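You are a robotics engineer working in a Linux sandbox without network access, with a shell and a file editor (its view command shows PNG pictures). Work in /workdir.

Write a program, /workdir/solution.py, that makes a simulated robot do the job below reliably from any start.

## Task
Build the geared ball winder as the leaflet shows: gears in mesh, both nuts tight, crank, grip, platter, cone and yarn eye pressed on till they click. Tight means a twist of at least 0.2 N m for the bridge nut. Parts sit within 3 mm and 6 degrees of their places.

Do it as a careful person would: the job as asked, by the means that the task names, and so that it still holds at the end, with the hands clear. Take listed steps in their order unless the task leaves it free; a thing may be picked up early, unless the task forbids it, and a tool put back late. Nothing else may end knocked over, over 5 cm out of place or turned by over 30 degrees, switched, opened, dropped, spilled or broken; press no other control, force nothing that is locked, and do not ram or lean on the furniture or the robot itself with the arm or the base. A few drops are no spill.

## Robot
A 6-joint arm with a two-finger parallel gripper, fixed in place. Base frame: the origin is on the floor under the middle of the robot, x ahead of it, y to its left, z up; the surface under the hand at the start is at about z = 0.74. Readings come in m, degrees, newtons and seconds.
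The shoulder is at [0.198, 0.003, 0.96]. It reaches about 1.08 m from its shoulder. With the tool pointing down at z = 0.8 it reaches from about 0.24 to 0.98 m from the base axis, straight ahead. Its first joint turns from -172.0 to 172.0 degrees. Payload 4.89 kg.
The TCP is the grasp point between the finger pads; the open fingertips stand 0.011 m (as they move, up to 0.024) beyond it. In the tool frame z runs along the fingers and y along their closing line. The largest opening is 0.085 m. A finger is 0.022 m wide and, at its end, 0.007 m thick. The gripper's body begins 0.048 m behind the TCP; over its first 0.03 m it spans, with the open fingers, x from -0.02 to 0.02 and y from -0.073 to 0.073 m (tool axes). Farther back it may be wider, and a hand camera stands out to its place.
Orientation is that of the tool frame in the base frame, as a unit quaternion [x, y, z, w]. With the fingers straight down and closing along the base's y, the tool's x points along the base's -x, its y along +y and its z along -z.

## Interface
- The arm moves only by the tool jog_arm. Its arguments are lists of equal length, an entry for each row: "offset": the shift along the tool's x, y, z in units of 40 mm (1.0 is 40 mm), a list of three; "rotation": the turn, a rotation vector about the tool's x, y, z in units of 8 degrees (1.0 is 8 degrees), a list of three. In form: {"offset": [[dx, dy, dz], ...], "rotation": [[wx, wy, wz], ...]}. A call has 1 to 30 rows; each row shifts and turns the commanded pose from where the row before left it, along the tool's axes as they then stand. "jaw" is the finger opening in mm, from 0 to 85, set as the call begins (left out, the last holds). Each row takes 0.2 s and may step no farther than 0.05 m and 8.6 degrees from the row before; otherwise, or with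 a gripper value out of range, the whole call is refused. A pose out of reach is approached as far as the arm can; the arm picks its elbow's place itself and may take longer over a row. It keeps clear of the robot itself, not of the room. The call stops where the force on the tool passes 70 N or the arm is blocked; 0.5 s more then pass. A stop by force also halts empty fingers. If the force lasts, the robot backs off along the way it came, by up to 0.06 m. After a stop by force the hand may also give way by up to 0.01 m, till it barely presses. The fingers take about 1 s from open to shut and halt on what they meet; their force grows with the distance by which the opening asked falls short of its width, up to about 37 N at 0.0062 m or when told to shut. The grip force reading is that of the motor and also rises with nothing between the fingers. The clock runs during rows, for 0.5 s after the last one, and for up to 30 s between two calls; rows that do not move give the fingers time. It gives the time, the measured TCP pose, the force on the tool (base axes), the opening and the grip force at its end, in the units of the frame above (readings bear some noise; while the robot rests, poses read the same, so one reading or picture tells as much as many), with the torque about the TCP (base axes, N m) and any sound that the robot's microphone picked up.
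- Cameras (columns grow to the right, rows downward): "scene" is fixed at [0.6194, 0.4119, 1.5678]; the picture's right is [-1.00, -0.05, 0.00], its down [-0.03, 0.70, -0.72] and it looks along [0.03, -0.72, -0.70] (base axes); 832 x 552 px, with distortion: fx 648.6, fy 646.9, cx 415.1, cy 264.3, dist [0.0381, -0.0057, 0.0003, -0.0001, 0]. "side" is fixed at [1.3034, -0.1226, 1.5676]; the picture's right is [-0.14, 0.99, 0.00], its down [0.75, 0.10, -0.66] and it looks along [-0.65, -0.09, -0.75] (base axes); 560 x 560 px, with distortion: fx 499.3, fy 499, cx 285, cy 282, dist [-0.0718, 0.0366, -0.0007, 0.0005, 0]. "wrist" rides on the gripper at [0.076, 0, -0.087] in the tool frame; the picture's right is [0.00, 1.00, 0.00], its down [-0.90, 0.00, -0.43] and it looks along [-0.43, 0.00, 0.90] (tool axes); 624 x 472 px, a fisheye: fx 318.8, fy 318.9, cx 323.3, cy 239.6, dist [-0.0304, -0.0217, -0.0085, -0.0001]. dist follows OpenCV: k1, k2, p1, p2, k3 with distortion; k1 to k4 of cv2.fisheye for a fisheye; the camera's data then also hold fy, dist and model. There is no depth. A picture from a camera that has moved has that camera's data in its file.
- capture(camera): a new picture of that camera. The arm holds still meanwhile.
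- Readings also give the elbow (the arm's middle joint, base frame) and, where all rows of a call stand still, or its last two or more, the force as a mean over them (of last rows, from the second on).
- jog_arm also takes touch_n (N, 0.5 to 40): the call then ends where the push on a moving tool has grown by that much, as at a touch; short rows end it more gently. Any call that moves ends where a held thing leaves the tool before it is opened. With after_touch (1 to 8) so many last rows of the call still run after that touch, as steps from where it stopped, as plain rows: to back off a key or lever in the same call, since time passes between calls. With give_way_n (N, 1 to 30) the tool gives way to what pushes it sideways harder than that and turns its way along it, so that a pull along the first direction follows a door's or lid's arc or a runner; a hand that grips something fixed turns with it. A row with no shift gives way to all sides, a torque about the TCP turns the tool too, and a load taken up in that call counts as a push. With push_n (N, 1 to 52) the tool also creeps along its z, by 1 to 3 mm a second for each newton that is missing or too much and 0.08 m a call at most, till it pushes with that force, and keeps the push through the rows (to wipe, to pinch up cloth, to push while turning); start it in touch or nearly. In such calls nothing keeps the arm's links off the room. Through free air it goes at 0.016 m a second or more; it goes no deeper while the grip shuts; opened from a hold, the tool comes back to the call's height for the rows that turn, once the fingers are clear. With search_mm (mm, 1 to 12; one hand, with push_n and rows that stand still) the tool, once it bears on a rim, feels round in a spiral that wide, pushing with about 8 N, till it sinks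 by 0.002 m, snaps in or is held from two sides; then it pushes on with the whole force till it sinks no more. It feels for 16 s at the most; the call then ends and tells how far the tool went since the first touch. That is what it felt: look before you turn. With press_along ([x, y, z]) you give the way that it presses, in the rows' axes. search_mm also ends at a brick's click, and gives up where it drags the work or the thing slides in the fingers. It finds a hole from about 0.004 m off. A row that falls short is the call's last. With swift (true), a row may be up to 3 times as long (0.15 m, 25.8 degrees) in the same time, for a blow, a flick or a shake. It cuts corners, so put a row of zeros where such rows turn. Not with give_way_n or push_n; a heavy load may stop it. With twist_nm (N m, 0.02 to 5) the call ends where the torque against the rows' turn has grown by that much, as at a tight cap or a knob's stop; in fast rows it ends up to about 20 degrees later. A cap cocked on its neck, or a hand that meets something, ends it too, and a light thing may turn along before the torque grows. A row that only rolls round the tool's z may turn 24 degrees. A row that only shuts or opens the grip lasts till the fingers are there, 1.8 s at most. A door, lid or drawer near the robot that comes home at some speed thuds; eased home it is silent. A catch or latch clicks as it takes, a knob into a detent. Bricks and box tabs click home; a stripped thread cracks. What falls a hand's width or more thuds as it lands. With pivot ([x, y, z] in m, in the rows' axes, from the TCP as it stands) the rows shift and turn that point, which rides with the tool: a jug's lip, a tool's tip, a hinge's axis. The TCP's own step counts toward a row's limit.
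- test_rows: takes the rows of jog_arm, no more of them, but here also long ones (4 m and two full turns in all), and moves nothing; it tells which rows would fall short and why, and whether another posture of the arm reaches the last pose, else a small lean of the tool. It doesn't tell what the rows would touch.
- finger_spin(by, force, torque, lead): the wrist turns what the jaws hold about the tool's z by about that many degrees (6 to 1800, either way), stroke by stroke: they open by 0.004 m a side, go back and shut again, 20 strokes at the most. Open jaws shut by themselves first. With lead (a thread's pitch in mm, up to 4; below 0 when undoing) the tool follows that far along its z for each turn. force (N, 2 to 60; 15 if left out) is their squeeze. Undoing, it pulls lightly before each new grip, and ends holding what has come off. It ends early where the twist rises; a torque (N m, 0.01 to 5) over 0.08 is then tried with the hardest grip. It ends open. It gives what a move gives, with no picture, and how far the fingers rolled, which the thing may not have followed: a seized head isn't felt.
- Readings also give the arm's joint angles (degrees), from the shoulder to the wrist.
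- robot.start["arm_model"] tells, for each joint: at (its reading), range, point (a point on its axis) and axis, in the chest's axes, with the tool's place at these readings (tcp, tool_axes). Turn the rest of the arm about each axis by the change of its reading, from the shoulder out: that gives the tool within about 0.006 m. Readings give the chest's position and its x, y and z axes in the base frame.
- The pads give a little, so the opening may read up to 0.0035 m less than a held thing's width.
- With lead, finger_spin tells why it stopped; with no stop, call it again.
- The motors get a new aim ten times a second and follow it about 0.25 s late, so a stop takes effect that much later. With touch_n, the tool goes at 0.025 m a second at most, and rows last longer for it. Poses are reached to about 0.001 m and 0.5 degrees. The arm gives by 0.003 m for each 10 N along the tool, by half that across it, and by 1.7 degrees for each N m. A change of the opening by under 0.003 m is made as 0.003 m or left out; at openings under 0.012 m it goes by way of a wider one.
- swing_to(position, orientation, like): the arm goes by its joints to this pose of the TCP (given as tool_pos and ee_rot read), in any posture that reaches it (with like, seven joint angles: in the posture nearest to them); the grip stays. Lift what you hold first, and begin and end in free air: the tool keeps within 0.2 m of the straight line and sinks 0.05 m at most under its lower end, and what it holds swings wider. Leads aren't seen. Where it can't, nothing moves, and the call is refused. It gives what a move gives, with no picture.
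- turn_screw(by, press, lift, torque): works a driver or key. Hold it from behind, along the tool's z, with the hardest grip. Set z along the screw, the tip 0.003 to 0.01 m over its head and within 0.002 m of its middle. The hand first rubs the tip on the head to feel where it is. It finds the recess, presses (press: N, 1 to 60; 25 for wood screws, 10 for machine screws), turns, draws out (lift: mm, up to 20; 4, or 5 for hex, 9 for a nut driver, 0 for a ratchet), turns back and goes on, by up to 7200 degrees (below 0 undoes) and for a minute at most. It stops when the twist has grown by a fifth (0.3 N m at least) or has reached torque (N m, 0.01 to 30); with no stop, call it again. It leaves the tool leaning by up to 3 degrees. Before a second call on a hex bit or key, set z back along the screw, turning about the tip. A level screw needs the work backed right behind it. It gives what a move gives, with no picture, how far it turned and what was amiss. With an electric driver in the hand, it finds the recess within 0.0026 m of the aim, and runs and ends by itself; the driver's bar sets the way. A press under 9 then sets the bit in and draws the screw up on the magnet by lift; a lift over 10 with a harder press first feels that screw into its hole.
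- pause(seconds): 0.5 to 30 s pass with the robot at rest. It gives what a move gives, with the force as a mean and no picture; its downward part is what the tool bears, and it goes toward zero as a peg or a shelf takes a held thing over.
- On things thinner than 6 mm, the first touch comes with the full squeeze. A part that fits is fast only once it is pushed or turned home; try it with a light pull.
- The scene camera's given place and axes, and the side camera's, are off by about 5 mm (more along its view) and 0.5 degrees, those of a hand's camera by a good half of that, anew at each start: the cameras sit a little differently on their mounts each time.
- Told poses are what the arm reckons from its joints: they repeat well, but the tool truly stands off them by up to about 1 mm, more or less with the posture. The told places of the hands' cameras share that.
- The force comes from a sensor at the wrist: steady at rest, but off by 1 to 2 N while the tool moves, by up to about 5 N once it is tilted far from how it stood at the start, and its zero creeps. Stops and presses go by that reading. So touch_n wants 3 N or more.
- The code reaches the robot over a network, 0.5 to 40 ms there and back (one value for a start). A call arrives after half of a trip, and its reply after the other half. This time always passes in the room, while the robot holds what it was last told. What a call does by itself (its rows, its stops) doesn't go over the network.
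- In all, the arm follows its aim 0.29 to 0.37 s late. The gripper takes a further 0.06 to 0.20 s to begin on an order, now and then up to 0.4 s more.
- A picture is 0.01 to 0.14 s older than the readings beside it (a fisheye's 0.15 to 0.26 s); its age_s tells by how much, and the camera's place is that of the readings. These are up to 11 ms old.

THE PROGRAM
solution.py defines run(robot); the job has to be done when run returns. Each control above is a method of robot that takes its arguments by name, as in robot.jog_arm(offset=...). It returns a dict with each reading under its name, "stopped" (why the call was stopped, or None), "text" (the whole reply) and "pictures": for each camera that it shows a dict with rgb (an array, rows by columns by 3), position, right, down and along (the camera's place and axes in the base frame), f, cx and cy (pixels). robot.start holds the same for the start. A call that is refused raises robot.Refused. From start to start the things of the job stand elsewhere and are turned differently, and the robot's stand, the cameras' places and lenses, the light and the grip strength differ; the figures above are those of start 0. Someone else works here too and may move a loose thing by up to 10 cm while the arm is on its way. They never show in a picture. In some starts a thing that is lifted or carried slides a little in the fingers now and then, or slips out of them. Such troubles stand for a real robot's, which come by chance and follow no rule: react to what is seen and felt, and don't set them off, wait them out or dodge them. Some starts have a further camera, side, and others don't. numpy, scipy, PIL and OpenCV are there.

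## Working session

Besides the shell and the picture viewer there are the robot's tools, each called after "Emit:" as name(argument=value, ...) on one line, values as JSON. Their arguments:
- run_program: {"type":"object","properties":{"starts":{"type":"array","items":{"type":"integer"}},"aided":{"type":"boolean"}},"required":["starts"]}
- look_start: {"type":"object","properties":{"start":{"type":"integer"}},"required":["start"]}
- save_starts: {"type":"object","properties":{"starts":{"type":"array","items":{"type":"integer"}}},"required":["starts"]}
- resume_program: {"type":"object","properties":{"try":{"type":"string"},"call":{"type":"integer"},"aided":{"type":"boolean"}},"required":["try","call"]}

Start 0 reads:
clock: 0.0
tool_pos: [0.2061, -0.5612, 0.9951]
ee_rot: [0.0, 1.0, 0.0, 0.0]
contact_force: [0.0, 0.0, 0.0]
torque: [0.0, 0.0, 0.0]
finger_gap: 0.0851
finger_force: 0.1
joint angles: [-88.8, 13.2, 0.0, 97.3, 110.4, 90.0, -88.8]
elbow: [0.0689, -0.097, 1.374]
chest position: [0.0001, 0.0001, 0.96]
chest axes: [[1.0, 0.0004, 0.0], [-0.0004, 1.0, 0.0], [0.0, 0.0, 1.0]]
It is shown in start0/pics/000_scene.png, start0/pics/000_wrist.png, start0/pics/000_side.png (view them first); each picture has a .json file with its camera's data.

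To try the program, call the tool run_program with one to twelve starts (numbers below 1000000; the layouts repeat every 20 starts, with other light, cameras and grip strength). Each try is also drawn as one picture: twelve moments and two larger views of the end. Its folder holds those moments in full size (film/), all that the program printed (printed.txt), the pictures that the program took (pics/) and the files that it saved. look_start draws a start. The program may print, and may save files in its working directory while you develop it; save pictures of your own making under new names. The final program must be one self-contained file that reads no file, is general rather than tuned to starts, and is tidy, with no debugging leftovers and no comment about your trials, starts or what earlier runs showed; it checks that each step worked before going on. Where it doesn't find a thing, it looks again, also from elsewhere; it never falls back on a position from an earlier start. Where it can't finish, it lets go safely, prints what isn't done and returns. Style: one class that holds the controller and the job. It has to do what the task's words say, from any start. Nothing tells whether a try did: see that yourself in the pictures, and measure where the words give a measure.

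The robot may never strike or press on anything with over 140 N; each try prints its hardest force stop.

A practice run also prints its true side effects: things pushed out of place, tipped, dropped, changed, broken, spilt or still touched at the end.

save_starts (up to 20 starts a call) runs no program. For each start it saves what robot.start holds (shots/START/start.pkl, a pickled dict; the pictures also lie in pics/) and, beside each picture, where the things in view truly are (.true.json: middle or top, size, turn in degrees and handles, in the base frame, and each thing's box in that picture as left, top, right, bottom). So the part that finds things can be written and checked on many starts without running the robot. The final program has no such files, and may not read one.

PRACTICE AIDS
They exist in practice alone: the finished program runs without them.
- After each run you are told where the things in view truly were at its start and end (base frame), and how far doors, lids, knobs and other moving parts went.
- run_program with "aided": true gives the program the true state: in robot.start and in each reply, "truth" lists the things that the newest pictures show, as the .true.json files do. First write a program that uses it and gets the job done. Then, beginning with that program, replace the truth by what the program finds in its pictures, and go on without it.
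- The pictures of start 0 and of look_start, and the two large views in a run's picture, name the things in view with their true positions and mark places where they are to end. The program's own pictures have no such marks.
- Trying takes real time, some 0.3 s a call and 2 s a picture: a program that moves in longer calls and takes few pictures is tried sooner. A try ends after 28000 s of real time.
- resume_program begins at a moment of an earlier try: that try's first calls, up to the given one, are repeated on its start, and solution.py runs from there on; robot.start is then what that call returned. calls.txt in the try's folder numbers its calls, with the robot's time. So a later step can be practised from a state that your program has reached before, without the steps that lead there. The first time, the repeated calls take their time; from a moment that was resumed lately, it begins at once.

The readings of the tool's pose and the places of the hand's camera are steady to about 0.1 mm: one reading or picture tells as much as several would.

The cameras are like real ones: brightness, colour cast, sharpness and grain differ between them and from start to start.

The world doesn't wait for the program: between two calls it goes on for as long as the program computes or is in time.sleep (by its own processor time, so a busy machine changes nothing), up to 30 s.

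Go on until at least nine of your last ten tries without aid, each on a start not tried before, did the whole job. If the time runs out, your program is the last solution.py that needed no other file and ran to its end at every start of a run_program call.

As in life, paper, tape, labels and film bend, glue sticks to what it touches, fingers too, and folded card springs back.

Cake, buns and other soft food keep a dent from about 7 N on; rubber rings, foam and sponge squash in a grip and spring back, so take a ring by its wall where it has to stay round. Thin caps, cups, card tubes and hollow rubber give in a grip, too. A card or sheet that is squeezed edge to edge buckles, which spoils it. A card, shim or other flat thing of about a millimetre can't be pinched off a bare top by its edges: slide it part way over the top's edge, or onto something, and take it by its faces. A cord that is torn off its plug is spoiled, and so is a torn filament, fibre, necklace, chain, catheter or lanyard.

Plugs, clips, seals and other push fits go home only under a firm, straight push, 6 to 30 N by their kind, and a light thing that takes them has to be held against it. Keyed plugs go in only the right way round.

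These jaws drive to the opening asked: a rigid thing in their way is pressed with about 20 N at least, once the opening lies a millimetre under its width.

```bash
cd /workdir; ls -laR . | head -50; cat start0/pics/*.json; nproc; free -g; python3 -c "import cv2, scipy, numpy; print(cv2.__version__, scipy.__version__, numpy.__version__)"; pip list 2>/dev/null
```

```text
.:
total 16
drwxr-xr-x  4 agent agent 4096 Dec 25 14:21 .
drwxr-xr-x 22 root  root  4096 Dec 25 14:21 ..
drwxr-xr-x  2 agent agent 4096 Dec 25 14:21 pics
drwxr-xr-x  3 agent agent 4096 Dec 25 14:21 start0

./pics:
total 8
drwxr-xr-x 2 agent agent 4096 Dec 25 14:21 .
drwxr-xr-x 4 agent agent 4096 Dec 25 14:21 ..

./start0:
total 12
drwxr-xr-x 3 agent agent 4096 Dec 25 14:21 .
drwxr-xr-x 4 agent agent 4096 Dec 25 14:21 ..
drwxr-xr-x 2 agent agent 4096 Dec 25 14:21 pics

./start0/pics:
total 1740
drwxr-xr-x 2 agent agent   4096 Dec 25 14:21 .
drwxr-xr-x 3 agent agent   4096 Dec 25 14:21 ..
-rw-r--r-- 1 agent agent    277 Jan  1  1970 000_scene.json
-rw-r--r-- 1 agent agent 835274 Jan  1  1970 000_scene.png
-rw-r--r-- 1 agent agent    278 Jan  1  1970 000_side.json
-rw-r--r-- 1 agent agent 515313 Jan  1  1970 000_side.png
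-rw-r--r-- 1 agent agent    277 Jan  1  1970 000_wrist.json
-rw-r--r-- 1 agent agent 409165 Jan  1  1970 000_wrist.png
{"position": [0.6194, 0.4119, 1.5678], "right": [-0.9989, -0.0466, 0.0], "down": [-0.0325, 0.6962, -0.7171], "along": [0.0334, -0.7163, -0.697], "f": 648.6, "cx": 415.1, "cy": 264.3, "fy": 646.9, "dist": [0.0381, -0.0057, 0.0003, -0.0001, 0], "model": "radial", "age_s": 0.073}{"position": [1.3034, -0.1226, 1.5676], "right": [-0.1385, 0.9904, 0.0], "down": [0.7461, 0.1044, -0.6576], "along": [-0.6513, -0.0911, -0.7533], "f": 499.3, "cx": 285.0, "cy": 282.0, "fy": 499.0, "dist": [-0.0718, 0.0366, -0.0007, 0.0005, 0], "model": "radial", "age_s": 0.081}{"position": [0.1309, -0.5616, 1.0817], "right": [-0.0002, 1.0, -0.0004], "down": [0.9028, 0.0004, 0.4302], "along": [0.4302, -0.0002, -0.9028], "f": 318.8, "cx": 323.3, "cy": 239.6, "fy": 318.9, "dist": [-0.0304, -0.0217, -0.0085, -0.0001], "model": "fisheye", "age_s": 0.229}2
               total        used        free      shared  buff/cache   available
Mem:               3           0           3           0           0           3
Swap:              0           0           0
4.12.0 1.16.1 2.3.5
```

View /workdir/start0/pics/000_scene.png

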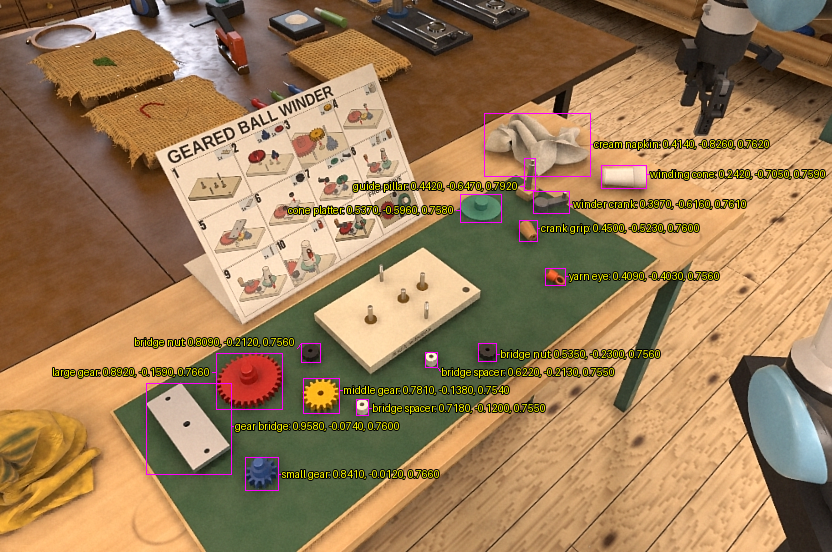

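View /workdir/start0/pics/000_wrist.png

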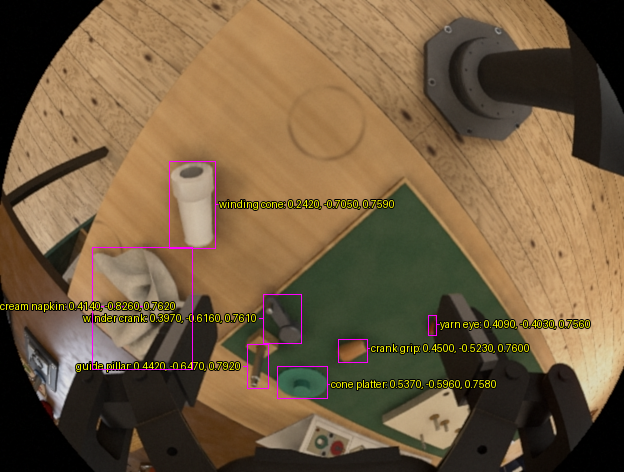

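View /workdir/start0/pics/000_side.png

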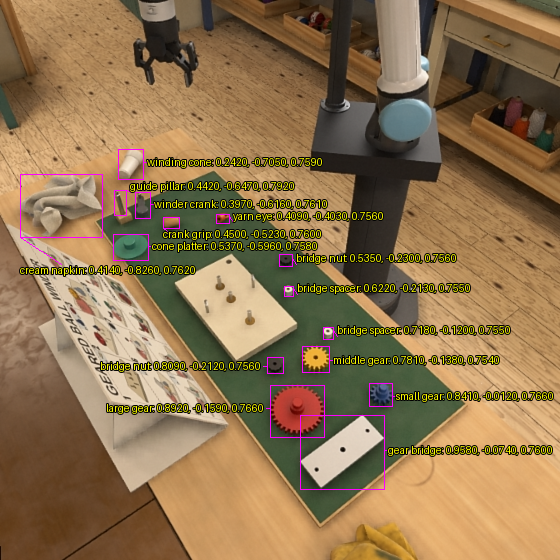

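Emit:
save_starts(starts=[0,1,2,3,4,5,6,7,8,9,10,11,12,13,14,15,16,17,18,19])

```text
shots/0: start.pkl, pics/000_scene.true.json, pics/000_wrist.true.json, pics/000_side.true.json
shots/1: start.pkl, pics/000_scene.true.json, pics/000_wrist.true.json, pics/000_side.true.json
shots/2: start.pkl, pics/000_scene.true.json, pics/000_wrist.true.json, pics/000_side.true.json
shots/3: start.pkl, pics/000_scene.true.json, pics/000_wrist.true.json, pics/000_side.true.json
shots/4: start.pkl, pics/000_scene.true.json, pics/000_wrist.true.json, pics/000_side.true.json
shots/5: start.pkl, pics/000_scene.true.json, pics/000_wrist.true.json, pics/000_side.true.json
shots/6: start.pkl, pics/000_scene.true.json, pics/000_wrist.true.json, pics/000_side.true.json
shots/7: start.pkl, pics/000_scene.true.json, pics/000_wrist.true.json, pics/000_side.true.json
shots/8: start.pkl, pics/000_scene.true.json, pics/000_wrist.true.json, pics/000_side.true.json
shots/9: start.pkl, pics/000_scene.true.json, pics/000_wrist.true.json, pics/000_side.true.json
shots/10: start.pkl, pics/000_scene.true.json, pics/000_wrist.true.json, pics/000_side.true.json
shots/11: start.pkl, pics/000_scene.true.json, pics/000_wrist.true.json, pics/000_side.true.json
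shots/12: start.pkl, pics/000_scene.true.json, pics/000_wrist.true.json, pics/000_side.true.json
shots/13: start.pkl, pics/000_scene.true.json, pics/000_wrist.true.json, pics/000_side.true.json
shots/14: start.pkl, pics/000_scene.true.json, pics/000_wrist.true.json, pics/000_side.true.json
shots/15: start.pkl, pics/000_scene.true.json, pics/000_wrist.true.json, pics/000_side.true.json
shots/16: start.pkl, pics/000_scene.true.json, pics/000_wrist.true.json, pics/000_side.true.json
shots/17: start.pkl, pics/000_scene.true.json, pics/000_wrist.true.json, pics/000_side.true.json
shots/18: start.pkl, pics/000_scene.true.json, pics/000_wrist.true.json, pics/000_side.true.json
shots/19: start.pkl, pics/000_scene.true.json, pics/000_wrist.true.json, pics/000_side.true.json
```

Emit:
look_start(start=1)

```text
clock: 0.0
tool_pos: [0.3377, -0.4599, 1.0851]
ee_rot: [-0.001, 1.0, 0.0, 0.0]
contact_force: [0.0, 0.0, 0.0]
torque: [0.0, 0.0, 0.0]
finger_gap: 0.0853
finger_force: 0.1
joint angles: [-73.3, 4.4, 0.0, 93.9, 98.3, 90.0, -73.4]
elbow: [0.076, -0.0291, 1.3839]
chest position: [0.0001, -0.0001, 0.9599]
chest axes: [[1.0, 0.0004, 0.0], [-0.0004, 1.0, 0.0], [0.0, 0.0, 1.0]]
pictures: runs/002_start1/pics/000_scene.png, runs/002_start1/pics/000_wrist.png, runs/002_start1/pics/000_side.png
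```

```bash
cd /workdir; ls shots/0 shots/0/pics; python3 - <<'E'
import pickle,json
s=pickle.load(open('shots/0/start.pkl','rb'))
for k,v in s.items():
    if k=='pictures':
        for c,p in v.items():
            print(c,{a:(b if a!='rgb' else b.shape) for a,b in p.items()})
    else: print(k,':',v)
t=json.load(open('shots/0/pics/000_scene.true.json'))
print(json.dumps(t,indent=0)[:100])
for x in (t if isinstance(t,list) else t.items()): print(x)
E
```

```text
shots/0:
pics
start.pkl

shots/0/pics:
000_scene.json
000_scene.png
000_scene.true.json
000_side.json
000_side.png
000_side.true.json
000_wrist.json
000_wrist.png
000_wrist.true.json
stopped : None
text : clock: 0.0
tool_pos: [0.2061, -0.5612, 0.9951]
ee_rot: [0.0, 1.0, 0.0, 0.0]
contact_force: [0.0, 0.0, 0.0]
torque: [0.0, 0.0, 0.0]
finger_gap: 0.0851
finger_force: 0.1
joint angles: [-88.8, 13.2, 0.0, 97.3, 110.4, 90.0, -88.8]
elbow: [0.0689, -0.097, 1.374]
chest position: [0.0001, 0.0001, 0.96]
chest axes: [[1.0, 0.0004, 0.0], [-0.0004, 1.0, 0.0], [0.0, 0.0, 1.0]]
clock : 0.0
tool_pos : [0.2061, -0.5612, 0.9951]
ee_rot : [0.0, 1.0, 0.0, 0.0]
contact_force : [0.0, 0.0, 0.0]
torque : [0.0, 0.0, 0.0]
finger_gap : 0.0851
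finger_force : 0.1
joint angles : [-88.8, 13.2, 0.0, 97.3, 110.4, 90.0, -88.8]
elbow : [0.0689, -0.097, 1.374]
chest position : [0.0001, 0.0001, 0.96]
chest axes : [[1.0, 0.0004, 0.0], [-0.0004, 1.0, 0.0], [0.0, 0.0, 1.0]]
scene {'position': array([0.6194, 0.4119, 1.5678]), 'right': array([-0.9989, -0.0466,  0.    ]), 'down': array([-0.0325,  0.6962, -0.7171]), 'along': array([ 0.0334, -0.7163, -0.697 ]), 'f': 648.6, 'cx': 415.1, 'cy': 264.3, 'fy': 646.9, 'dist': array([ 0.0381, -0.0057,  0.0003, -0.0001,  0.    ]), 'model': 'radial', 'age_s': 0.073, 'rgb': (552, 832, 3)}
wrist {'position': array([ 0.1309, -0.5616,  1.0817]), 'right': array([-2.e-04,  1.e+00, -4.e-04]), 'down': array([9.028e-01, 4.000e-04, 4.302e-01]), 'along': array([ 4.302e-01, -2.000e-04, -9.028e-01]), 'f': 318.8, 'cx': 323.3, 'cy': 239.6, 'fy': 318.9, 'dist': array([-0.0304, -0.0217, -0.0085, -0.0001]), 'model': 'fisheye', 'age_s': 0.229, 'rgb': (472, 624, 3)}
side {'position': array([ 1.3034, -0.1226,  1.5676]), 'right': array([-0.1385,  0.9904,  0.    ]), 'down': array([ 0.7461,  0.1044, -0.6576]), 'along': array([-0.6513, -0.0911, -0.7533]), 'f': 499.3, 'cx': 285.0, 'cy': 282.0, 'fy': 499.0, 'dist': array([-0.0718,  0.0366, -0.0007,  0.0005,  0.    ]), 'model': 'radial', 'age_s': 0.081, 'rgb': (560, 560, 3)}
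arm_model : {'at': [-88.79, 13.16, 0.0, 97.27, 110.44, 90.01, -88.81], 'range': [[-170.0, 170.0], [-95.0, 112.0], [0.0, 0.0], [2.0, 164.0], [-66.0, 273.0], [-170.0, 170.0], [-175.0, 175.0]], 'point': [[0.06, 0.0, 0.0], [0.198, 0.0029, 0.0], [0.198, 0.0029, 0.0], [0.069, -0.0966, 0.4138], [0.0768, -0.4638, 0.2771], [0.2038, -0.4612, 0.2771], [0.2059, -0.5612, 0.1771]], 'axis': [[0.0, 0.0, 1.0], [0.9998, 0.0211, 0.0], [0.0, 0.0, 0.0], [0.9998, 0.0211, 0.0], [-0.9998, -0.0211, 0.0], [-0.0211, 0.9998, -0.0003], [-0.0002, -0.0003, -1.0]], 'slides': [False, False, False, False, False, False, False], 'tcp': [0.2058, -0.5612, 0.035], 'tool_axes': [[-1.0, -0.0003, 0.0002], [-0.0003, 1.0, -0.0003], [-0.0002, -0.0003, -1.0]]}
{
"time_s": 0.0,
"things": [
{
"name": "large gear",
"centre": [
0.892,
-0.159,
0.766
],
"size": [
0
('time_s', 0.0)
('things', [{'name': 'large gear', 'centre': [0.892, -0.159, 0.766], 'size': [0.095, 0.094, 0.036], 'yaw': -42.0, 'tilt': 0, 'foot_top_z': [0.748, 0.784], 'box': [216, 353, 282, 409]}, {'name': 'middle gear', 'centre': [0.781, -0.138, 0.754], 'size': [0.053, 0.053, 0.012], 'yaw': -135.0, 'tilt': 0, 'foot_top_z': [0.748, 0.76], 'box': [303, 378, 339, 413]}, {'name': 'small gear', 'centre': [0.841, -0.012, 0.766], 'size': [0.041, 0.041, 0.036], 'yaw': -158.0, 'tilt': 0, 'foot_top_z': [0.748, 0.784], 'box': [245, 457, 278, 490]}, {'name': 'gear bridge', 'centre': [0.958, -0.074, 0.76], 'size': [0.054, 0.138, 0.008], 'yaw': -135.0, 'tilt': 0, 'foot_top_z': [0.756, 0.764], 'box': [146, 383, 231, 474]}, {'name': 'bridge spacer', 'centre': [0.718, -0.12, 0.755], 'size': [0.018, 0.018, 0.015], 'yaw': 67.0, 'tilt': 0, 'foot_top_z': [0.748, 0.763], 'box': [356, 399, 368, 415]}, {'name': 'bridge spacer', 'centre': [0.622, -0.213, 0.755], 'size': [0.018, 0.018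, 0.015], 'yaw': 172.0, 'tilt': 0, 'foot_top_z': [0.748, 0.763], 'box': [425, 352, 437, 367]}, {'name': 'guide pillar', 'centre': [0.442, -0.647, 0.792], 'size': [0.012, 0.012, 0.085], 'yaw': -135.0, 'tilt': 0, 'foot_top_z': [0.75, 0.835], 'box': [524, 158, 535, 190]}, {'name': 'bridge nut', 'centre': [0.535, -0.23, 0.756], 'size': [0.027, 0.027, 0.016], 'yaw': 94.0, 'tilt': 0, 'foot_top_z': [0.748, 0.764], 'box': [478, 343, 496, 361]}, {'name': 'bridge nut', 'centre': [0.809, -0.212, 0.756], 'size': [0.027, 0.027, 0.016], 'yaw': 43.0, 'tilt': 0, 'foot_top_z': [0.748, 0.764], 'box': [301, 343, 320, 362]}, {'name': 'winder crank', 'centre': [0.397, -0.616, 0.761], 'size': [0.077, 0.03, 0.026], 'yaw': 25.0, 'tilt': 0, 'foot_top_z': [0.748, 0.774], 'box': [533, 191, 569, 213]}, {'name': 'crank grip', 'centre': [0.45, -0.523, 0.76], 'size': [0.026, 0.026, 0.038], 'yaw': 41.0, 'tilt': 83, 'foot_top_z': [0.741, 0.779], 'box': [519, 220, 537, 241]}, {'name': 'cone platter', 'centre': [0.537, -0.596, 0.758], 'size': [0.08, 0.08, 0.021], 'yaw': 121.0, 'tilt': 0, 'foot_top_z': [0.748, 0.769], 'box': [460, 194, 501, 222]}, {'name': 'winding cone', 'centre': [0.242, -0.705, 0.759], 'size': [0.052, 0.046, 0.087], 'yaw': 40.0, 'tilt': 104, 'foot_top_z': [0.718, 0.799], 'box': [601, 165, 646, 188]}, {'name': 'yarn eye', 'centre': [0.409, -0.403, 0.756], 'size': [0.019, 0.018, 0.034], 'yaw': -113.0, 'tilt': 109, 'foot_top_z': [0.742, 0.77], 'box': [545, 268, 565, 285]}, {'name': 'cream napkin', 'centre': [0.414, -0.826, 0.762], 'corners': [[0.524, -0.809, 0.741], [0.412, -0.719, 0.743], [0.307, -0.887, 0.753], [0.416, -0.93, 0.746]], 'top_z': 0.809, 'own_corners': [[0.521, -0.834, 0.741], [0.408, -0.893, 0.741], [0.343, -0.919, 0.741], [0.431, -0.766, 0.785]], 'lies_open': 0.24, 'box':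 [484, 113, 590, 176]}])
```

View /workdir/runs/002_start1/pics/000_scene.png

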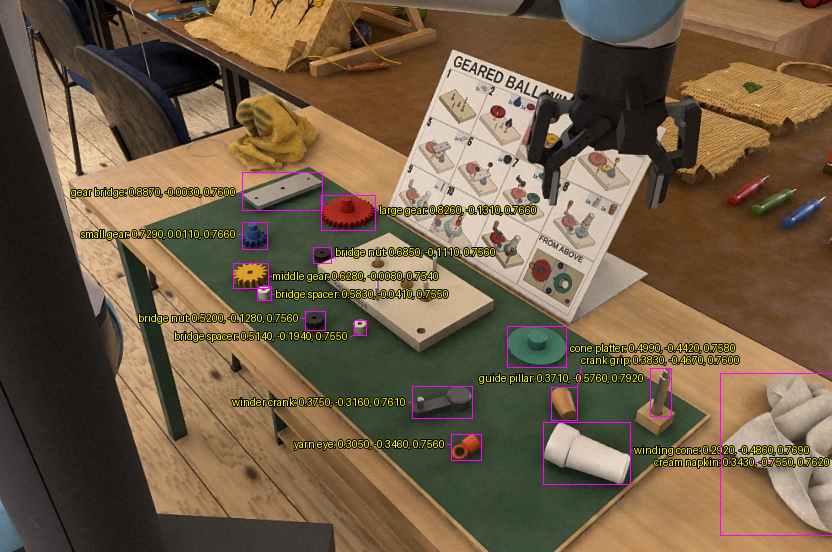

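```bash
cd /workdir; mkdir -p v; python3 - <<'E'
import pickle,json,cv2,numpy as np
for g in range(0,20,6):
    ims=[]
    for i in range(g,min(20,g+6)):
        s=pickle.load(open(f'shots/{i}/start.pkl','rb'))
        im=s['pictures']['scene']['rgb'][:,:,::-1].copy()
        im=cv2.resize(im,(832,552))
        cv2.putText(im,str(i),(10,30),0,1,(0,255,255),2)
        ims.append(im)
    while len(ims)<6: ims.append(ims[0]*0)
    cv2.imwrite(f'v/sc{g}.jpg',np.vstack([np.hstack(ims[k:k+2]) for k in (0,2,4)]),[1,92])
for i in range(20):
    s=pickle.load(open(f'shots/{i}/start.pkl','rb'))
    print(i,s['tool_pos'],s['ee_rot'],{c:(p['rgb'].shape[:2],round(p['f']),p['position'].round(2).tolist(),p['model']) for c,p in s['pictures'].items()})
E
```

```text
0 [0.2061, -0.5612, 0.9951] [0.0, 1.0, 0.0, 0.0] {'scene': ((552, 832), 649, [0.62, 0.41, 1.57], 'radial'), 'wrist': ((472, 624), 319, [0.13, -0.56, 1.08], 'fisheye'), 'side': ((560, 560), 499, [1.3, -0.12, 1.57], 'radial')}
1 [0.3377, -0.4599, 1.0851] [-0.001, 1.0, 0.0, 0.0] {'scene': ((552, 832), 734, [-0.28, -0.33, 1.43], 'radial'), 'wrist': ((472, 624), 319, [0.26, -0.46, 1.17], 'fisheye'), 'side': ((560, 560), 496, [0.67, 0.56, 1.49], 'radial')}
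2 [0.6226, 0.0283, 1.047] [0.0, 1.0, 0.001, 0.001] {'scene': ((552, 832), 754, [-0.26, -0.58, 1.93], 'radial'), 'wrist': ((472, 624), 319, [0.54, 0.03, 1.13], 'fisheye'), 'side': ((560, 560), 642, [0.11, -1.07, 1.93], 'radial')}
3 [0.4712, -0.4006, 1.0214] [0.0, 1.0, 0.0, 0.0] {'scene': ((552, 832), 636, [0.68, 0.35, 1.59], 'radial'), 'wrist': ((472, 624), 319, [0.39, -0.4, 1.11], 'fisheye'), 'side': ((560, 560), 547, [-0.19, -0.35, 1.59], 'radial')}
4 [0.3273, -0.5195, 1.0541] [-0.001, 1.0, 0.0, 0.0] {'scene': ((552, 832), 765, [0.81, 0.65, 1.88], 'radial'), 'wrist': ((472, 624), 319, [0.25, -0.52, 1.14], 'fisheye'), 'side': ((560, 560), 665, [1.51, -0.12, 1.74], 'radial')}
5 [0.5607, -0.0172, 1.0515] [0.0, 1.0, 0.0, 0.0] {'scene': ((552, 832), 561, [-0.12, -0.5, 1.46], 'radial'), 'wrist': ((472, 624), 319, [0.49, -0.02, 1.14], 'fisheye'), 'side': ((560, 560), 697, [-0.68, -0.73, 1.9], 'radial')}
6 [0.387, -0.4423, 1.0257] [-0.001, 1.0, -0.001, 0.0] {'scene': ((552, 832), 690, [-0.33, -0.39, 1.4], 'radial'), 'wrist': ((472, 624), 319, [0.31, -0.44, 1.11], 'fisheye'), 'side': ((560, 560), 696, [0.74, 0.8, 1.57], 'radial')}
7 [0.2668, -0.5574, 1.0068] [0.0, 1.0, 0.0, 0.0] {'scene': ((552, 832), 701, [0.51, 0.29, 1.66], 'radial'), 'wrist': ((472, 624), 319, [0.19, -0.56, 1.09], 'fisheye'), 'side': ((560, 560), 697, [0.54, 0.75, 2.25], 'radial')}
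8 [0.3977, -0.2271, 1.0687] [-0.001, 1.0, 0.0, 0.0] {'scene': ((552, 832), 724, [0.6, 0.51, 1.41], 'radial'), 'wrist': ((472, 624), 319, [0.32, -0.23, 1.16], 'fisheye'), 'side': ((560, 560), 697, [0.6, 1.16, 1.78], 'radial')}
9 [0.3239, -0.3717, 1.0628] [-0.001, 1.0, 0.0, 0.0] {'scene': ((552, 832), 762, [0.88, 0.54, 1.86], 'radial'), 'wrist': ((472, 624), 319, [0.25, -0.37, 1.15], 'fisheye'), 'side': ((560, 560), 477, [1.11, -0.11, 1.65], 'radial')}
10 [0.3318, -0.324, 1.0488] [-0.001, 1.0, 0.0, -0.001] {'scene': ((552, 832), 765, [-0.57, -0.6, 1.58], 'radial'), 'wrist': ((472, 624), 319, [0.26, -0.32, 1.14], 'fisheye'), 'side': ((560, 560), 686, [0.72, 0.58, 1.77], 'radial')}
11 [0.1688, -0.4413, 1.0476] [0.0, 1.0, 0.0, 0.0] {'scene': ((552, 832), 546, [0.62, 0.22, 1.68], 'radial'), 'wrist': ((472, 624), 319, [0.09, -0.44, 1.13], 'fisheye'), 'side': ((560, 560), 697, [0.83, 0.83, 2.11], 'radial')}
12 [0.5407, 0.1048, 1.0865] [-0.001, 1.0, 0.001, 0.0] {'scene': ((552, 832), 765, [-0.3, -0.56, 1.81], 'radial'), 'wrist': ((472, 624), 319, [0.47, 0.11, 1.17], 'fisheye'), 'side': ((560, 560), 543, [0.86, 0.36, 1.6], 'radial')}
13 [0.1179, -0.5195, 1.0653] [0.0, 1.0, 0.0, 0.0] {'scene': ((552, 832), 747, [0.75, 0.44, 1.87], 'radial'), 'wrist': ((472, 624), 319, [0.04, -0.52, 1.15], 'fisheye'), 'side': ((560, 560), 493, [0.04, -0.63, 1.67], 'radial')}
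14 [0.5448, -0.1326, 1.0981] [0.0, 1.0, 0.0, 0.001] {'scene': ((552, 832), 584, [0.78, 0.38, 1.62], 'radial'), 'wrist': ((472, 624), 319, [0.47, -0.13, 1.18], 'fisheye'), 'side': ((560, 560), 624, [-0.11, -0.3, 1.62], 'radial')}
15 [0.3704, -0.3583, 1.0783] [-0.001, 1.0, -0.001, -0.001] {'scene': ((552, 832), 664, [0.68, 0.59, 1.52], 'radial'), 'wrist': ((472, 624), 319, [0.29, -0.36, 1.17], 'fisheye'), 'side': ((560, 560), 697, [0.78, 1.16, 2.0], 'radial')}
16 [0.4323, -0.1186, 1.0198] [-0.001, 1.0, 0.0, 0.0] {'scene': ((552, 832), 606, [-0.06, -0.41, 1.68], 'radial'), 'wrist': ((472, 624), 319, [0.36, -0.12, 1.11], 'fisheye'), 'side': ((560, 560), 509, [0.81, 0.3, 1.69], 'radial')}
17 [0.6138, 0.0751, 1.0403] [0.0, 1.0, 0.0, 0.0] {'scene': ((552, 832), 605, [-0.09, -0.61, 1.46], 'radial'), 'wrist': ((472, 624), 319, [0.54, 0.08, 1.13], 'fisheye'), 'side': ((560, 560), 697, [-0.77, -0.37, 1.89], 'radial')}
18 [0.5116, -0.1993, 0.9953] [0.0, 1.0, 0.002, -0.001] {'scene': ((552, 832), 653, [-0.3, -0.57, 1.46], 'radial'), 'wrist': ((472, 624), 319, [0.44, -0.2, 1.08], 'fisheye'), 'side': ((560, 560), 697, [0.55, 1.07, 1.88], 'radial')}
19 [0.4957, -0.0988, 0.9945] [-0.001, 1.0, 0.0, 0.0] {'scene': ((552, 832), 598, [-0.22, -0.42, 1.66], 'radial'), 'wrist': ((472, 624), 319, [0.42, -0.1, 1.08], 'fisheye'), 'side': ((560, 560), 533, [0.34, -0.85, 1.66], 'radial')}
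```

View /workdir/v/sc0.jpg

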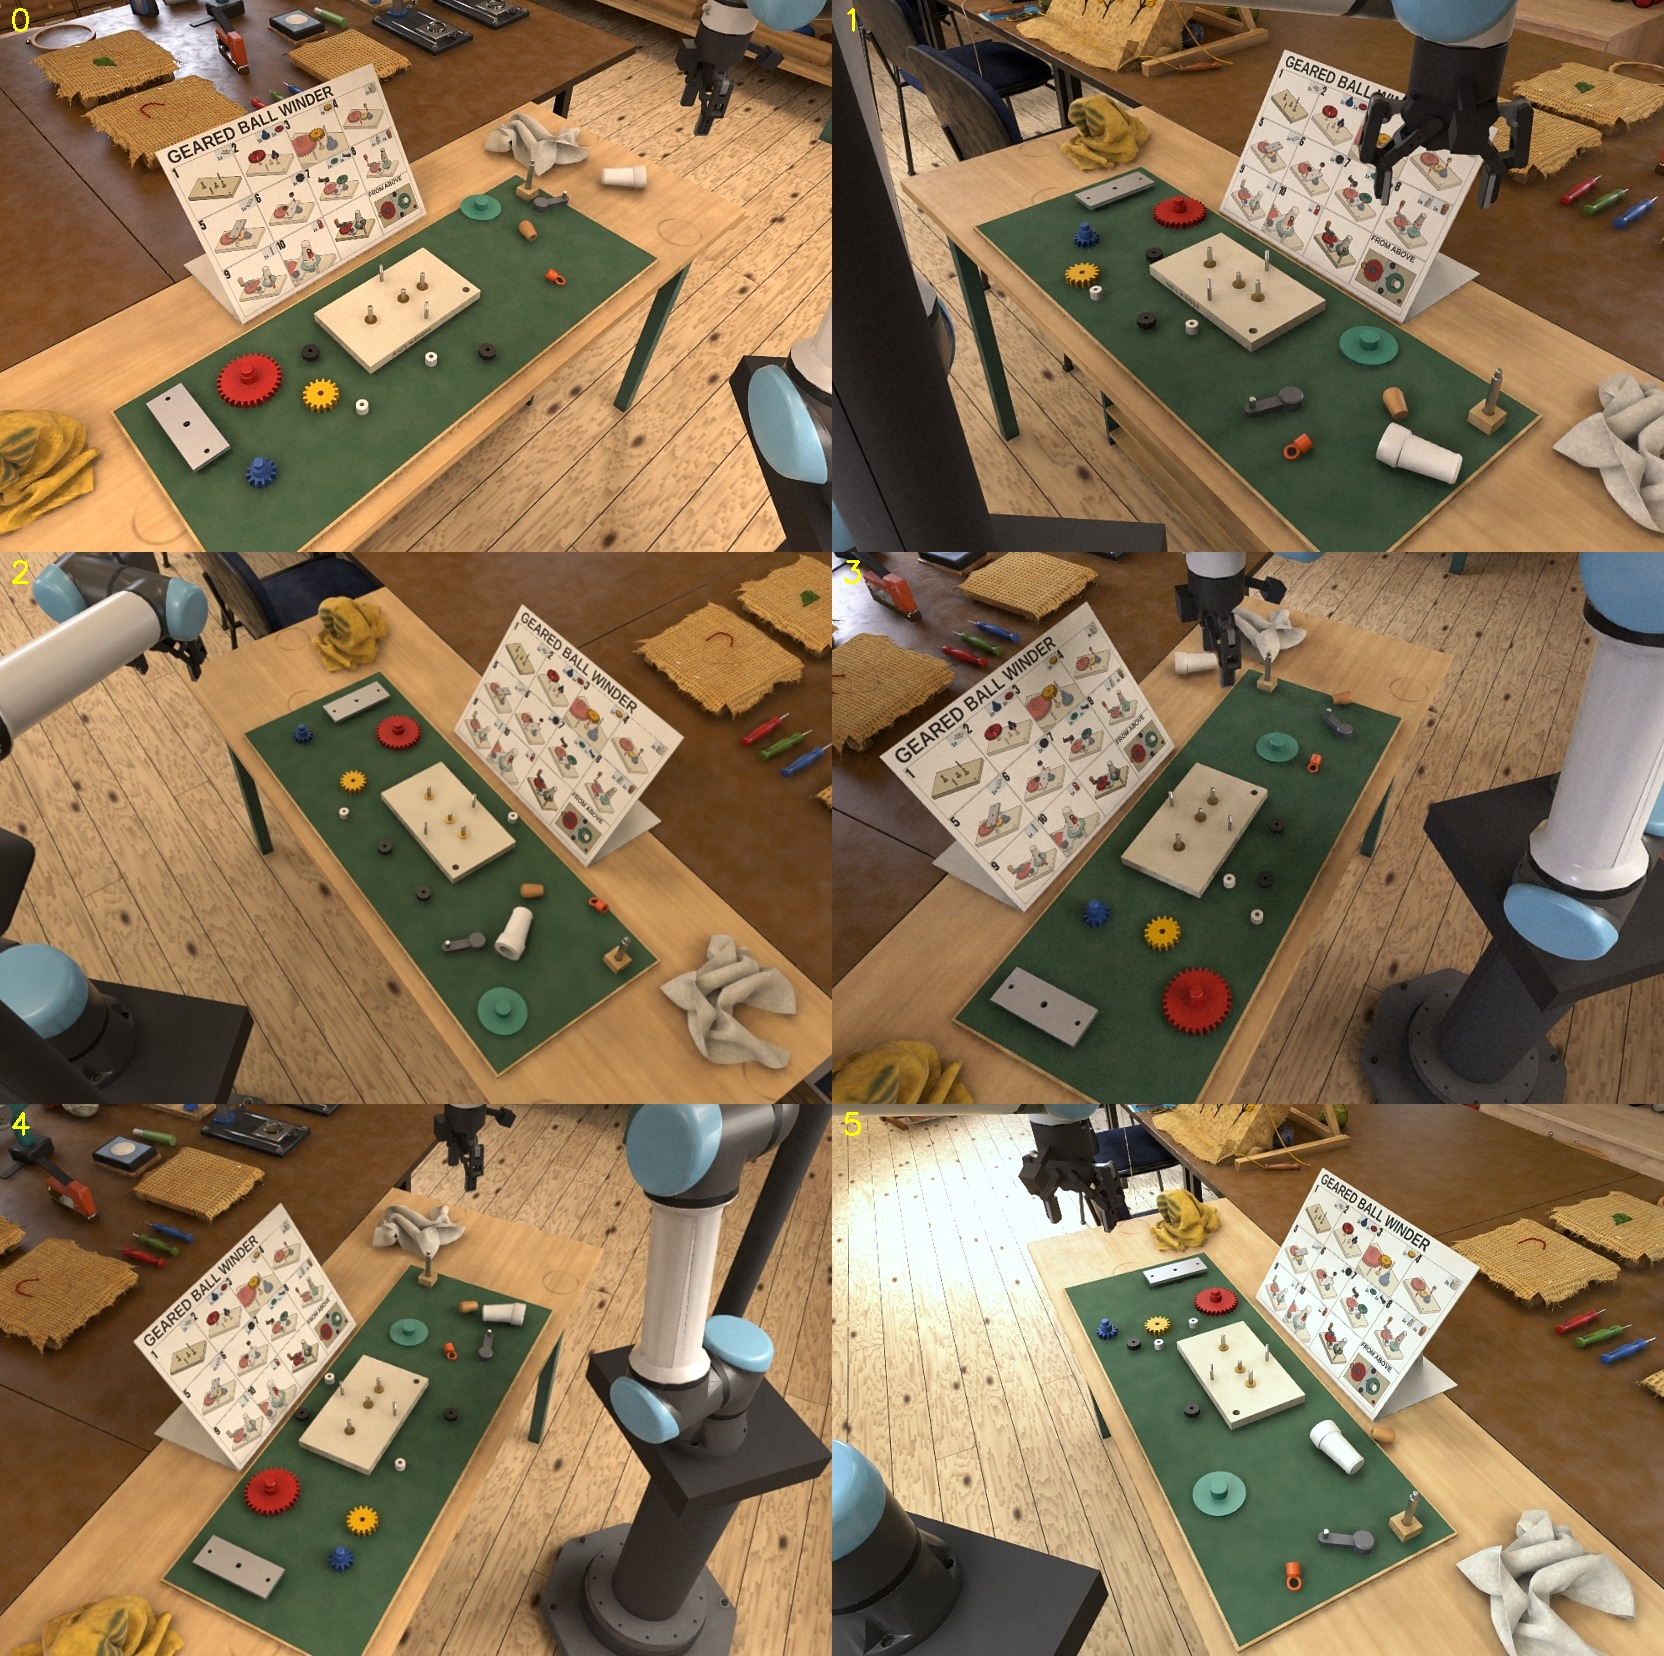

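View /workdir/v/sc6.jpg

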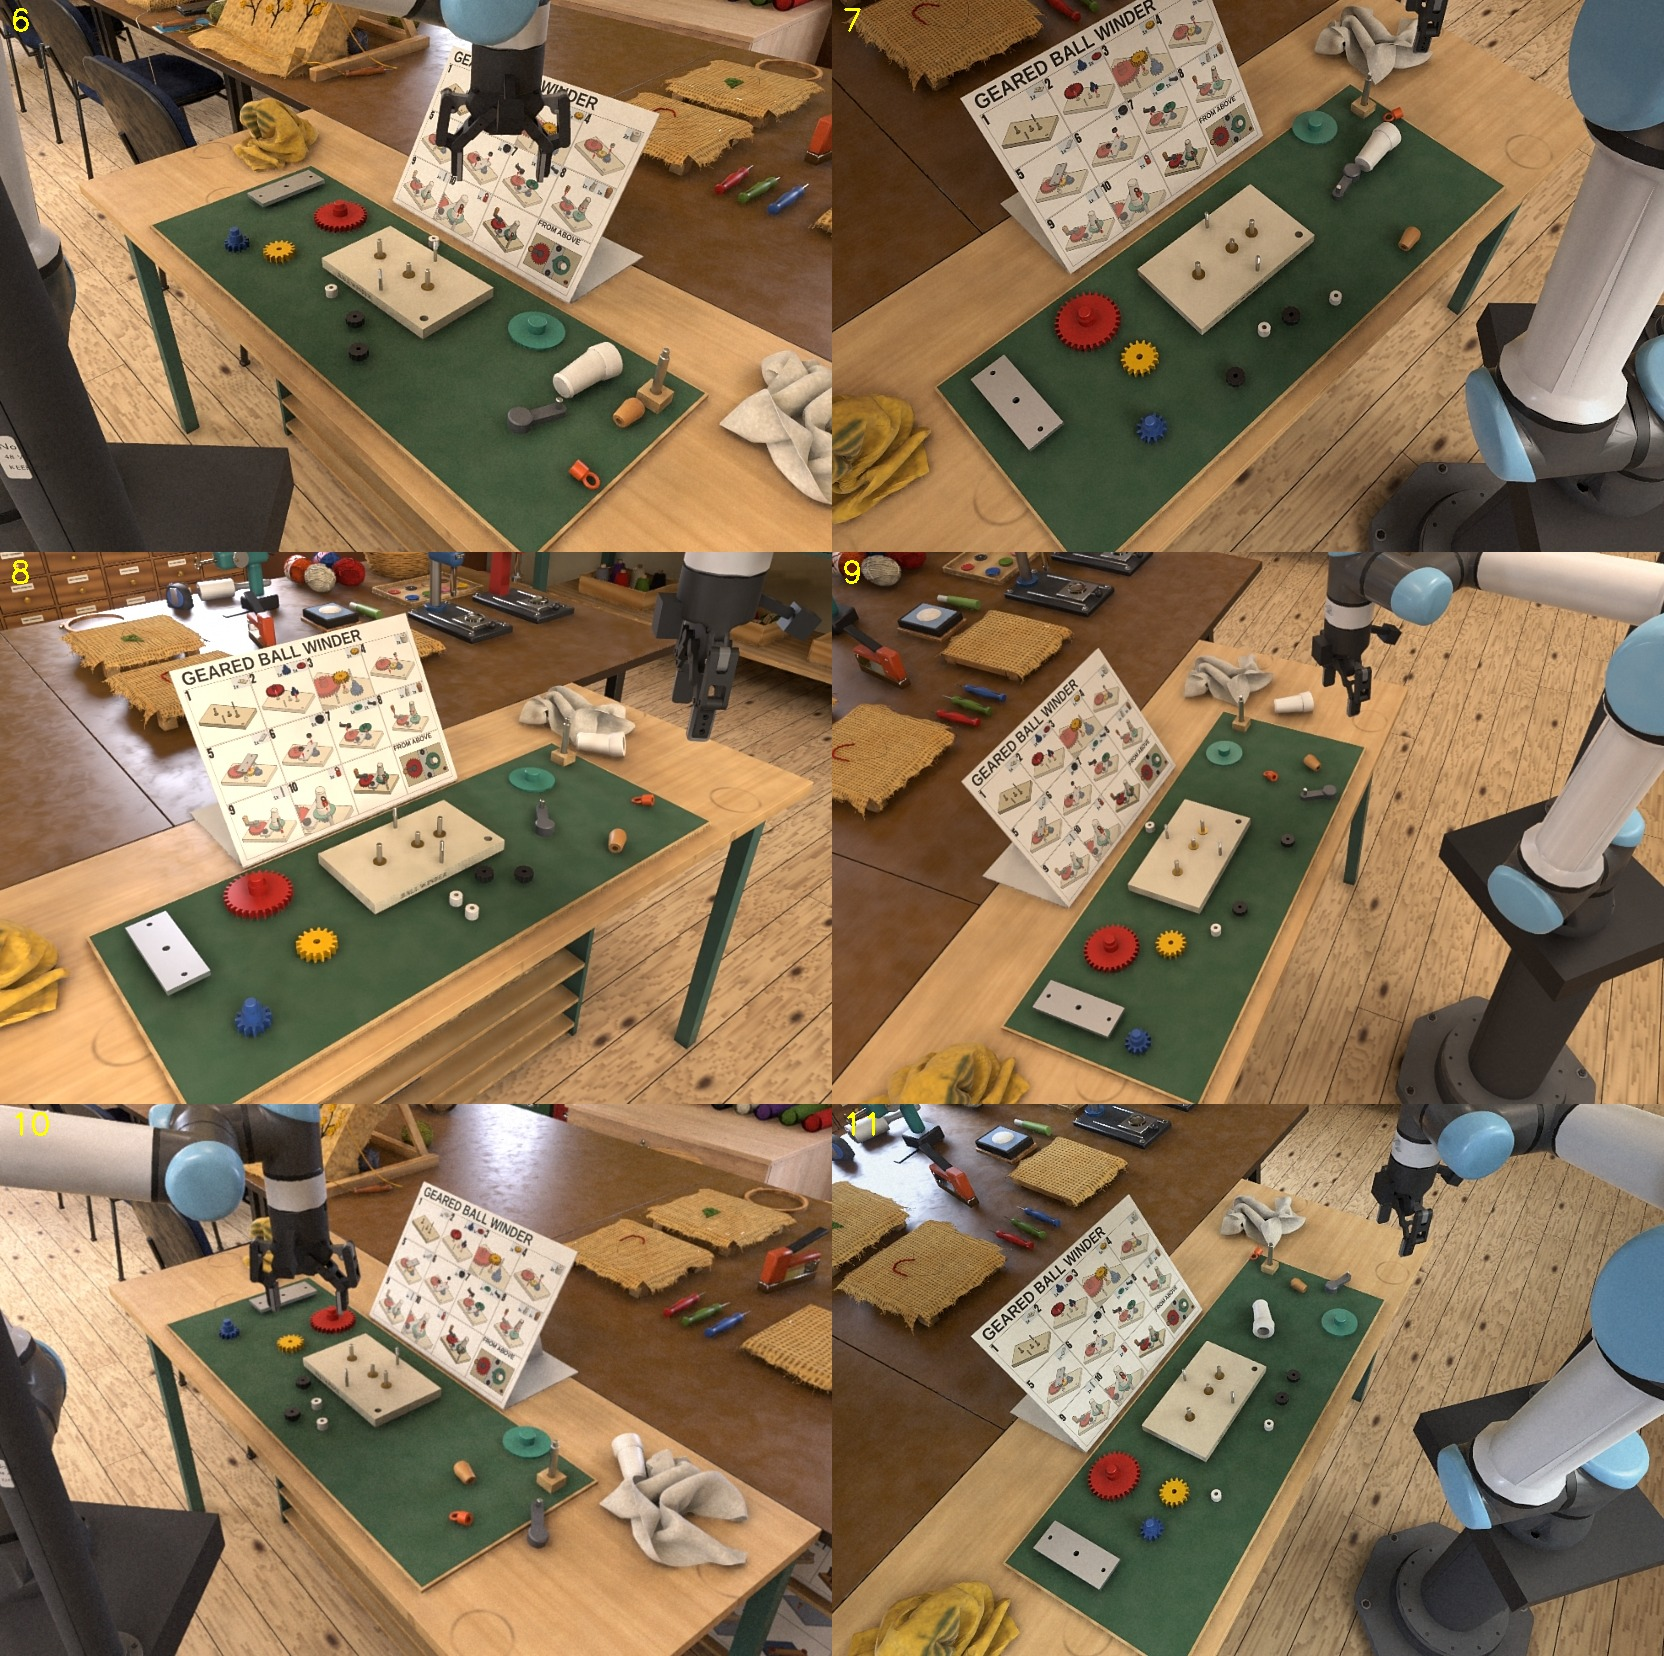

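```bash
cd /workdir; python3 - <<'E'
import pickle,json,cv2,numpy as np
from collections import defaultdict
D=defaultdict(list)
for i in range(20):
    seen={}
    for c in ('scene','side','wrist'):
        t=json.load(open(f'shots/{i}/pics/000_{c}.true.json'))
        for k in t:
            if k not in('time_s','things'): print(k,t[k])
        for x in t['things']:
            seen[(x['name'],tuple(x['centre']) if 'centre' in x else None)]=x
    for k,x in seen.items(): D[k[0]].append((i,x))
for n,l in D.items():
    print(n,len(l), set(tuple(x.get('size',[])) for i,x in l), set(tuple(x.keys()) for i,x in l).__len__())
    if n in('winding cone','crank grip','yarn eye','guide pillar','winder crank','gear bridge'):
        print('  ',' | '.join(f"{i}:{x['centre']} {x['yaw']:.0f} {x['tilt']}" for i,x in l))
    else:
        c=np.array([x['centre'] for i,x in l]); print('  ',c.min(0),c.max(0), set(x.get('tilt') for i,x in l))
E
```

```text
large gear 20 {(0.095, 0.094, 0.036)} 2
   [ 0.618 -0.321  0.766] [ 0.916 -0.021  0.766] {0}
middle gear 20 {(0.053, 0.053, 0.012)} 2
   [ 0.546 -0.26   0.754] [0.811 0.012 0.754] {0}
small gear 20 {(0.041, 0.041, 0.036)} 2
   [ 0.63  -0.2    0.766] [0.919 0.042 0.766] {0}
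gear bridge 20 {(0.054, 0.138, 0.008)} 2
   0:[0.958, -0.074, 0.76] -135 0 | 1:[0.887, -0.003, 0.76] -135 0 | 2:[0.888, -0.215, 0.76] -135 0 | 3:[0.817, -0.074, 0.76] -135 0 | 4:[0.887, -0.003, 0.76] -135 0 | 5:[0.887, -0.004, 0.76] -135 0 | 6:[0.817, -0.074, 0.76] -135 0 | 7:[0.817, -0.074, 0.76] -135 0 | 8:[0.994, -0.109, 0.76] -135 0 | 9:[0.887, -0.145, 0.76] -135 0 | 10:[0.852, -0.109, 0.76] -135 0 | 11:[0.817, -0.145, 0.76] -135 0 | 12:[0.958, -0.074, 0.76] -135 0 | 13:[0.852, -0.18, 0.76] -135 0 | 14:[0.958, -0.074, 0.76] -135 0 | 15:[0.923, 0.032, 0.76] -135 0 | 16:[0.923, -0.039, 0.76] -135 0 | 17:[0.887, -0.074, 0.76] -135 0 | 18:[0.817, -0.145, 0.76] -135 0 | 19:[0.781, -0.039, 0.76] -135 0
bridge spacer 40 {(0.018, 0.018, 0.015)} 2
   [ 0.373 -0.583  0.755] [ 0.841 -0.041  0.755] {0}
guide pillar 20 {(0.012, 0.012, 0.085)} 2
   0:[0.442, -0.647, 0.792] -135 0 | 1:[0.371, -0.576, 0.792] -135 0 | 2:[0.372, -0.788, 0.792] -135 0 | 3:[0.301, -0.647, 0.792] -135 0 | 4:[0.371, -0.576, 0.792] -135 0 | 5:[0.371, -0.576, 0.792] -135 0 | 6:[0.301, -0.647, 0.792] -135 0 | 7:[0.301, -0.647, 0.792] -135 0 | 8:[0.478, -0.682, 0.792] -135 0 | 9:[0.372, -0.718, 0.792] -135 0 | 10:[0.336, -0.682, 0.792] -135 0 | 11:[0.301, -0.718, 0.792] -135 0 | 12:[0.442, -0.647, 0.792] -135 0 | 13:[0.336, -0.753, 0.792] -135 0 | 14:[0.442, -0.647, 0.792] -135 0 | 15:[0.407, -0.541, 0.792] -135 0 | 16:[0.407, -0.611, 0.792] -135 0 | 17:[0.371, -0.647, 0.792] -135 0 | 18:[0.301, -0.718, 0.792] -135 0 | 19:[0.265, -0.612, 0.792] -135 0
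bridge nut 40 {(0.027, 0.027, 0.016)} 2
   [ 0.352 -0.445  0.756] [ 0.809 -0.029  0.756] {0}
winder crank 20 {(0.077, 0.03, 0.026)} 1
   0:[0.397, -0.616, 0.761] 25 0 | 1:[0.375, -0.316, 0.761] -67 0 | 2:[0.353, -0.531, 0.761] -68 0 | 3:[0.211, -0.487, 0.761] 105 0 | 4:[0.326, -0.338, 0.761] 60 0 | 5:[0.323, -0.501, 0.761] -79 0 | 6:[0.262, -0.498, 0.761] 113 0 | 7:[0.344, -0.472, 0.761] -120 0 | 8:[0.518, -0.472, 0.761] 94 0 | 9:[0.311, -0.444, 0.761] 167 0 | 10:[0.243, -0.663, 0.759] -179 11 | 11:[0.161, -0.62, 0.761] 24 0 | 12:[0.473, -0.432, 0.761] -135 0 | 13:[0.377, -0.548, 0.761] 38 0 | 14:[0.347, -0.397, 0.761] 161 0 | 15:[0.292, -0.348, 0.761] 69 0 | 16:[0.328, -0.402, 0.761] -132 0 | 17:[0.403, -0.546, 0.761] 165 0 | 18:[0.279, -0.493, 0.761] 49 0 | 19:[0.24, -0.357, 0.761] 54 0
crank grip 20 {(0.026, 0.026, 0.038)} 2
   0:[0.45, -0.523, 0.76] 41 83 | 1:[0.383, -0.467, 0.76] -91 83 | 2:[0.479, -0.634, 0.76] 0 85 | 3:[0.172, -0.552, 0.76] -87 83 | 4:[0.321, -0.458, 0.76] -110 85 | 5:[0.535, -0.524, 0.754] 4 103 | 6:[0.269, -0.609, 0.76] -153 83 | 7:[0.251, -0.354, 0.76] 130 83 | 8:[0.409, -0.419, 0.76] 149 85 | 9:[0.282, -0.531, 0.76] 105 85 | 10:[0.332, -0.548, 0.76] -73 85 | 11:[0.256, -0.635, 0.76] -161 83 | 12:[0.358, -0.532, 0.76] -124 83 | 13:[0.236, -0.618, 0.76] -121 83 | 14:[0.431, -0.458, 0.76] -122 85 | 15:[0.383, -0.448, 0.76] -167 85 | 16:[0.274, -0.489, 0.76] -97 83 | 17:[0.328, -0.433, 0.76] 167 85 | 18:[0.183, -0.564, 0.76] -105 83 | 19:[0.19, -0.611, 0.755] 175 104
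cone platter 20 {(0.08, 0.08, 0.021)} 2
   [ 0.203 -0.697  0.758] [ 0.537 -0.305  0.758] {0}
winding cone 20 {(0.052, 0.046, 0.087)} 2
   0:[0.242, -0.705, 0.759] 40 104 | 1:[0.292, -0.486, 0.769] -30 92 | 2:[0.388, -0.617, 0.77] 69 89 | 3:[0.425, -0.751, 0.761] -103 92 | 4:[0.263, -0.409, 0.77] 56 89 | 5:[0.47, -0.46, 0.769] -46 92 | 6:[0.329, -0.563, 0.77] -152 89 | 7:[0.291, -0.536, 0.77] 135 89 | 8:[0.408, -0.737, 0.759] -59 104 | 9:[0.237, -0.733, 0.761] -97 92 | 10:[0.388, -0.809, 0.759] 114 102 | 11:[0.367, -0.556, 0.769] -19 92 | 12:[0.408, -0.415, 0.769] 24 91 | 13:[0.3, -0.526, 0.769] -18 92 | 14:[0.477, -0.705, 0.767] -175 84 | 15:[0.44, -0.354, 0.77] 130 89 | 16:[0.34, -0.603, 0.767] 113 84 | 17:[0.447, -0.682, 0.765] 23 100 | 18:[0.236, -0.584, 0.769] -80 92 | 19:[0.148, -0.411, 0.77] 173 89
yarn eye 20 {(0.019, 0.018, 0.034)} 2
   0:[0.409, -0.403, 0.756] -113 109 | 1:[0.305, -0.346, 0.756] -146 109 | 2:[0.476, -0.752, 0.756] 137 109 | 3:[0.295, -0.398, 0.756] 141 109 | 4:[0.402, -0.346, 0.756] -179 109 | 5:[0.249, -0.445, 0.756] -71 109 | 6:[0.175, -0.544, 0.756] -36 109 | 7:[0.25, -0.628, 0.756] 106 109 | 8:[0.354, -0.549, 0.756] 66 109 | 9:[0.38, -0.537, 0.756] 10 109 | 10:[0.24, -0.548, 0.756] 148 109 | 11:[0.32, -0.771, 0.756] 120 109 | 12:[0.438, -0.506, 0.756] 84 109 | 13:[0.444, -0.605, 0.756] -41 109 | 14:[0.468, -0.407, 0.756] 179 109 | 15:[0.328, -0.273, 0.756] -13 109 | 16:[0.403, -0.366, 0.756] -160 109 | 17:[0.282, -0.455, 0.756] -154 109 | 18:[0.238, -0.733, 0.748] 39 102 | 19:[0.179, -0.502, 0.756] 68 109
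cream napkin 4 {()} 1
   [ 0.273 -0.826  0.762] [ 0.414 -0.755  0.762] {None}
ball winder base 11 {(0.24, 0.144, 0.059)} 1
   [ 0.502 -0.389  0.777] [ 0.679 -0.212  0.777] {0}
ball winder kit board 11 {(0.88, 0.35, 0.026)} 1
   [ 0.47  -0.357  0.753] [ 0.682 -0.18   0.753] {0}
```

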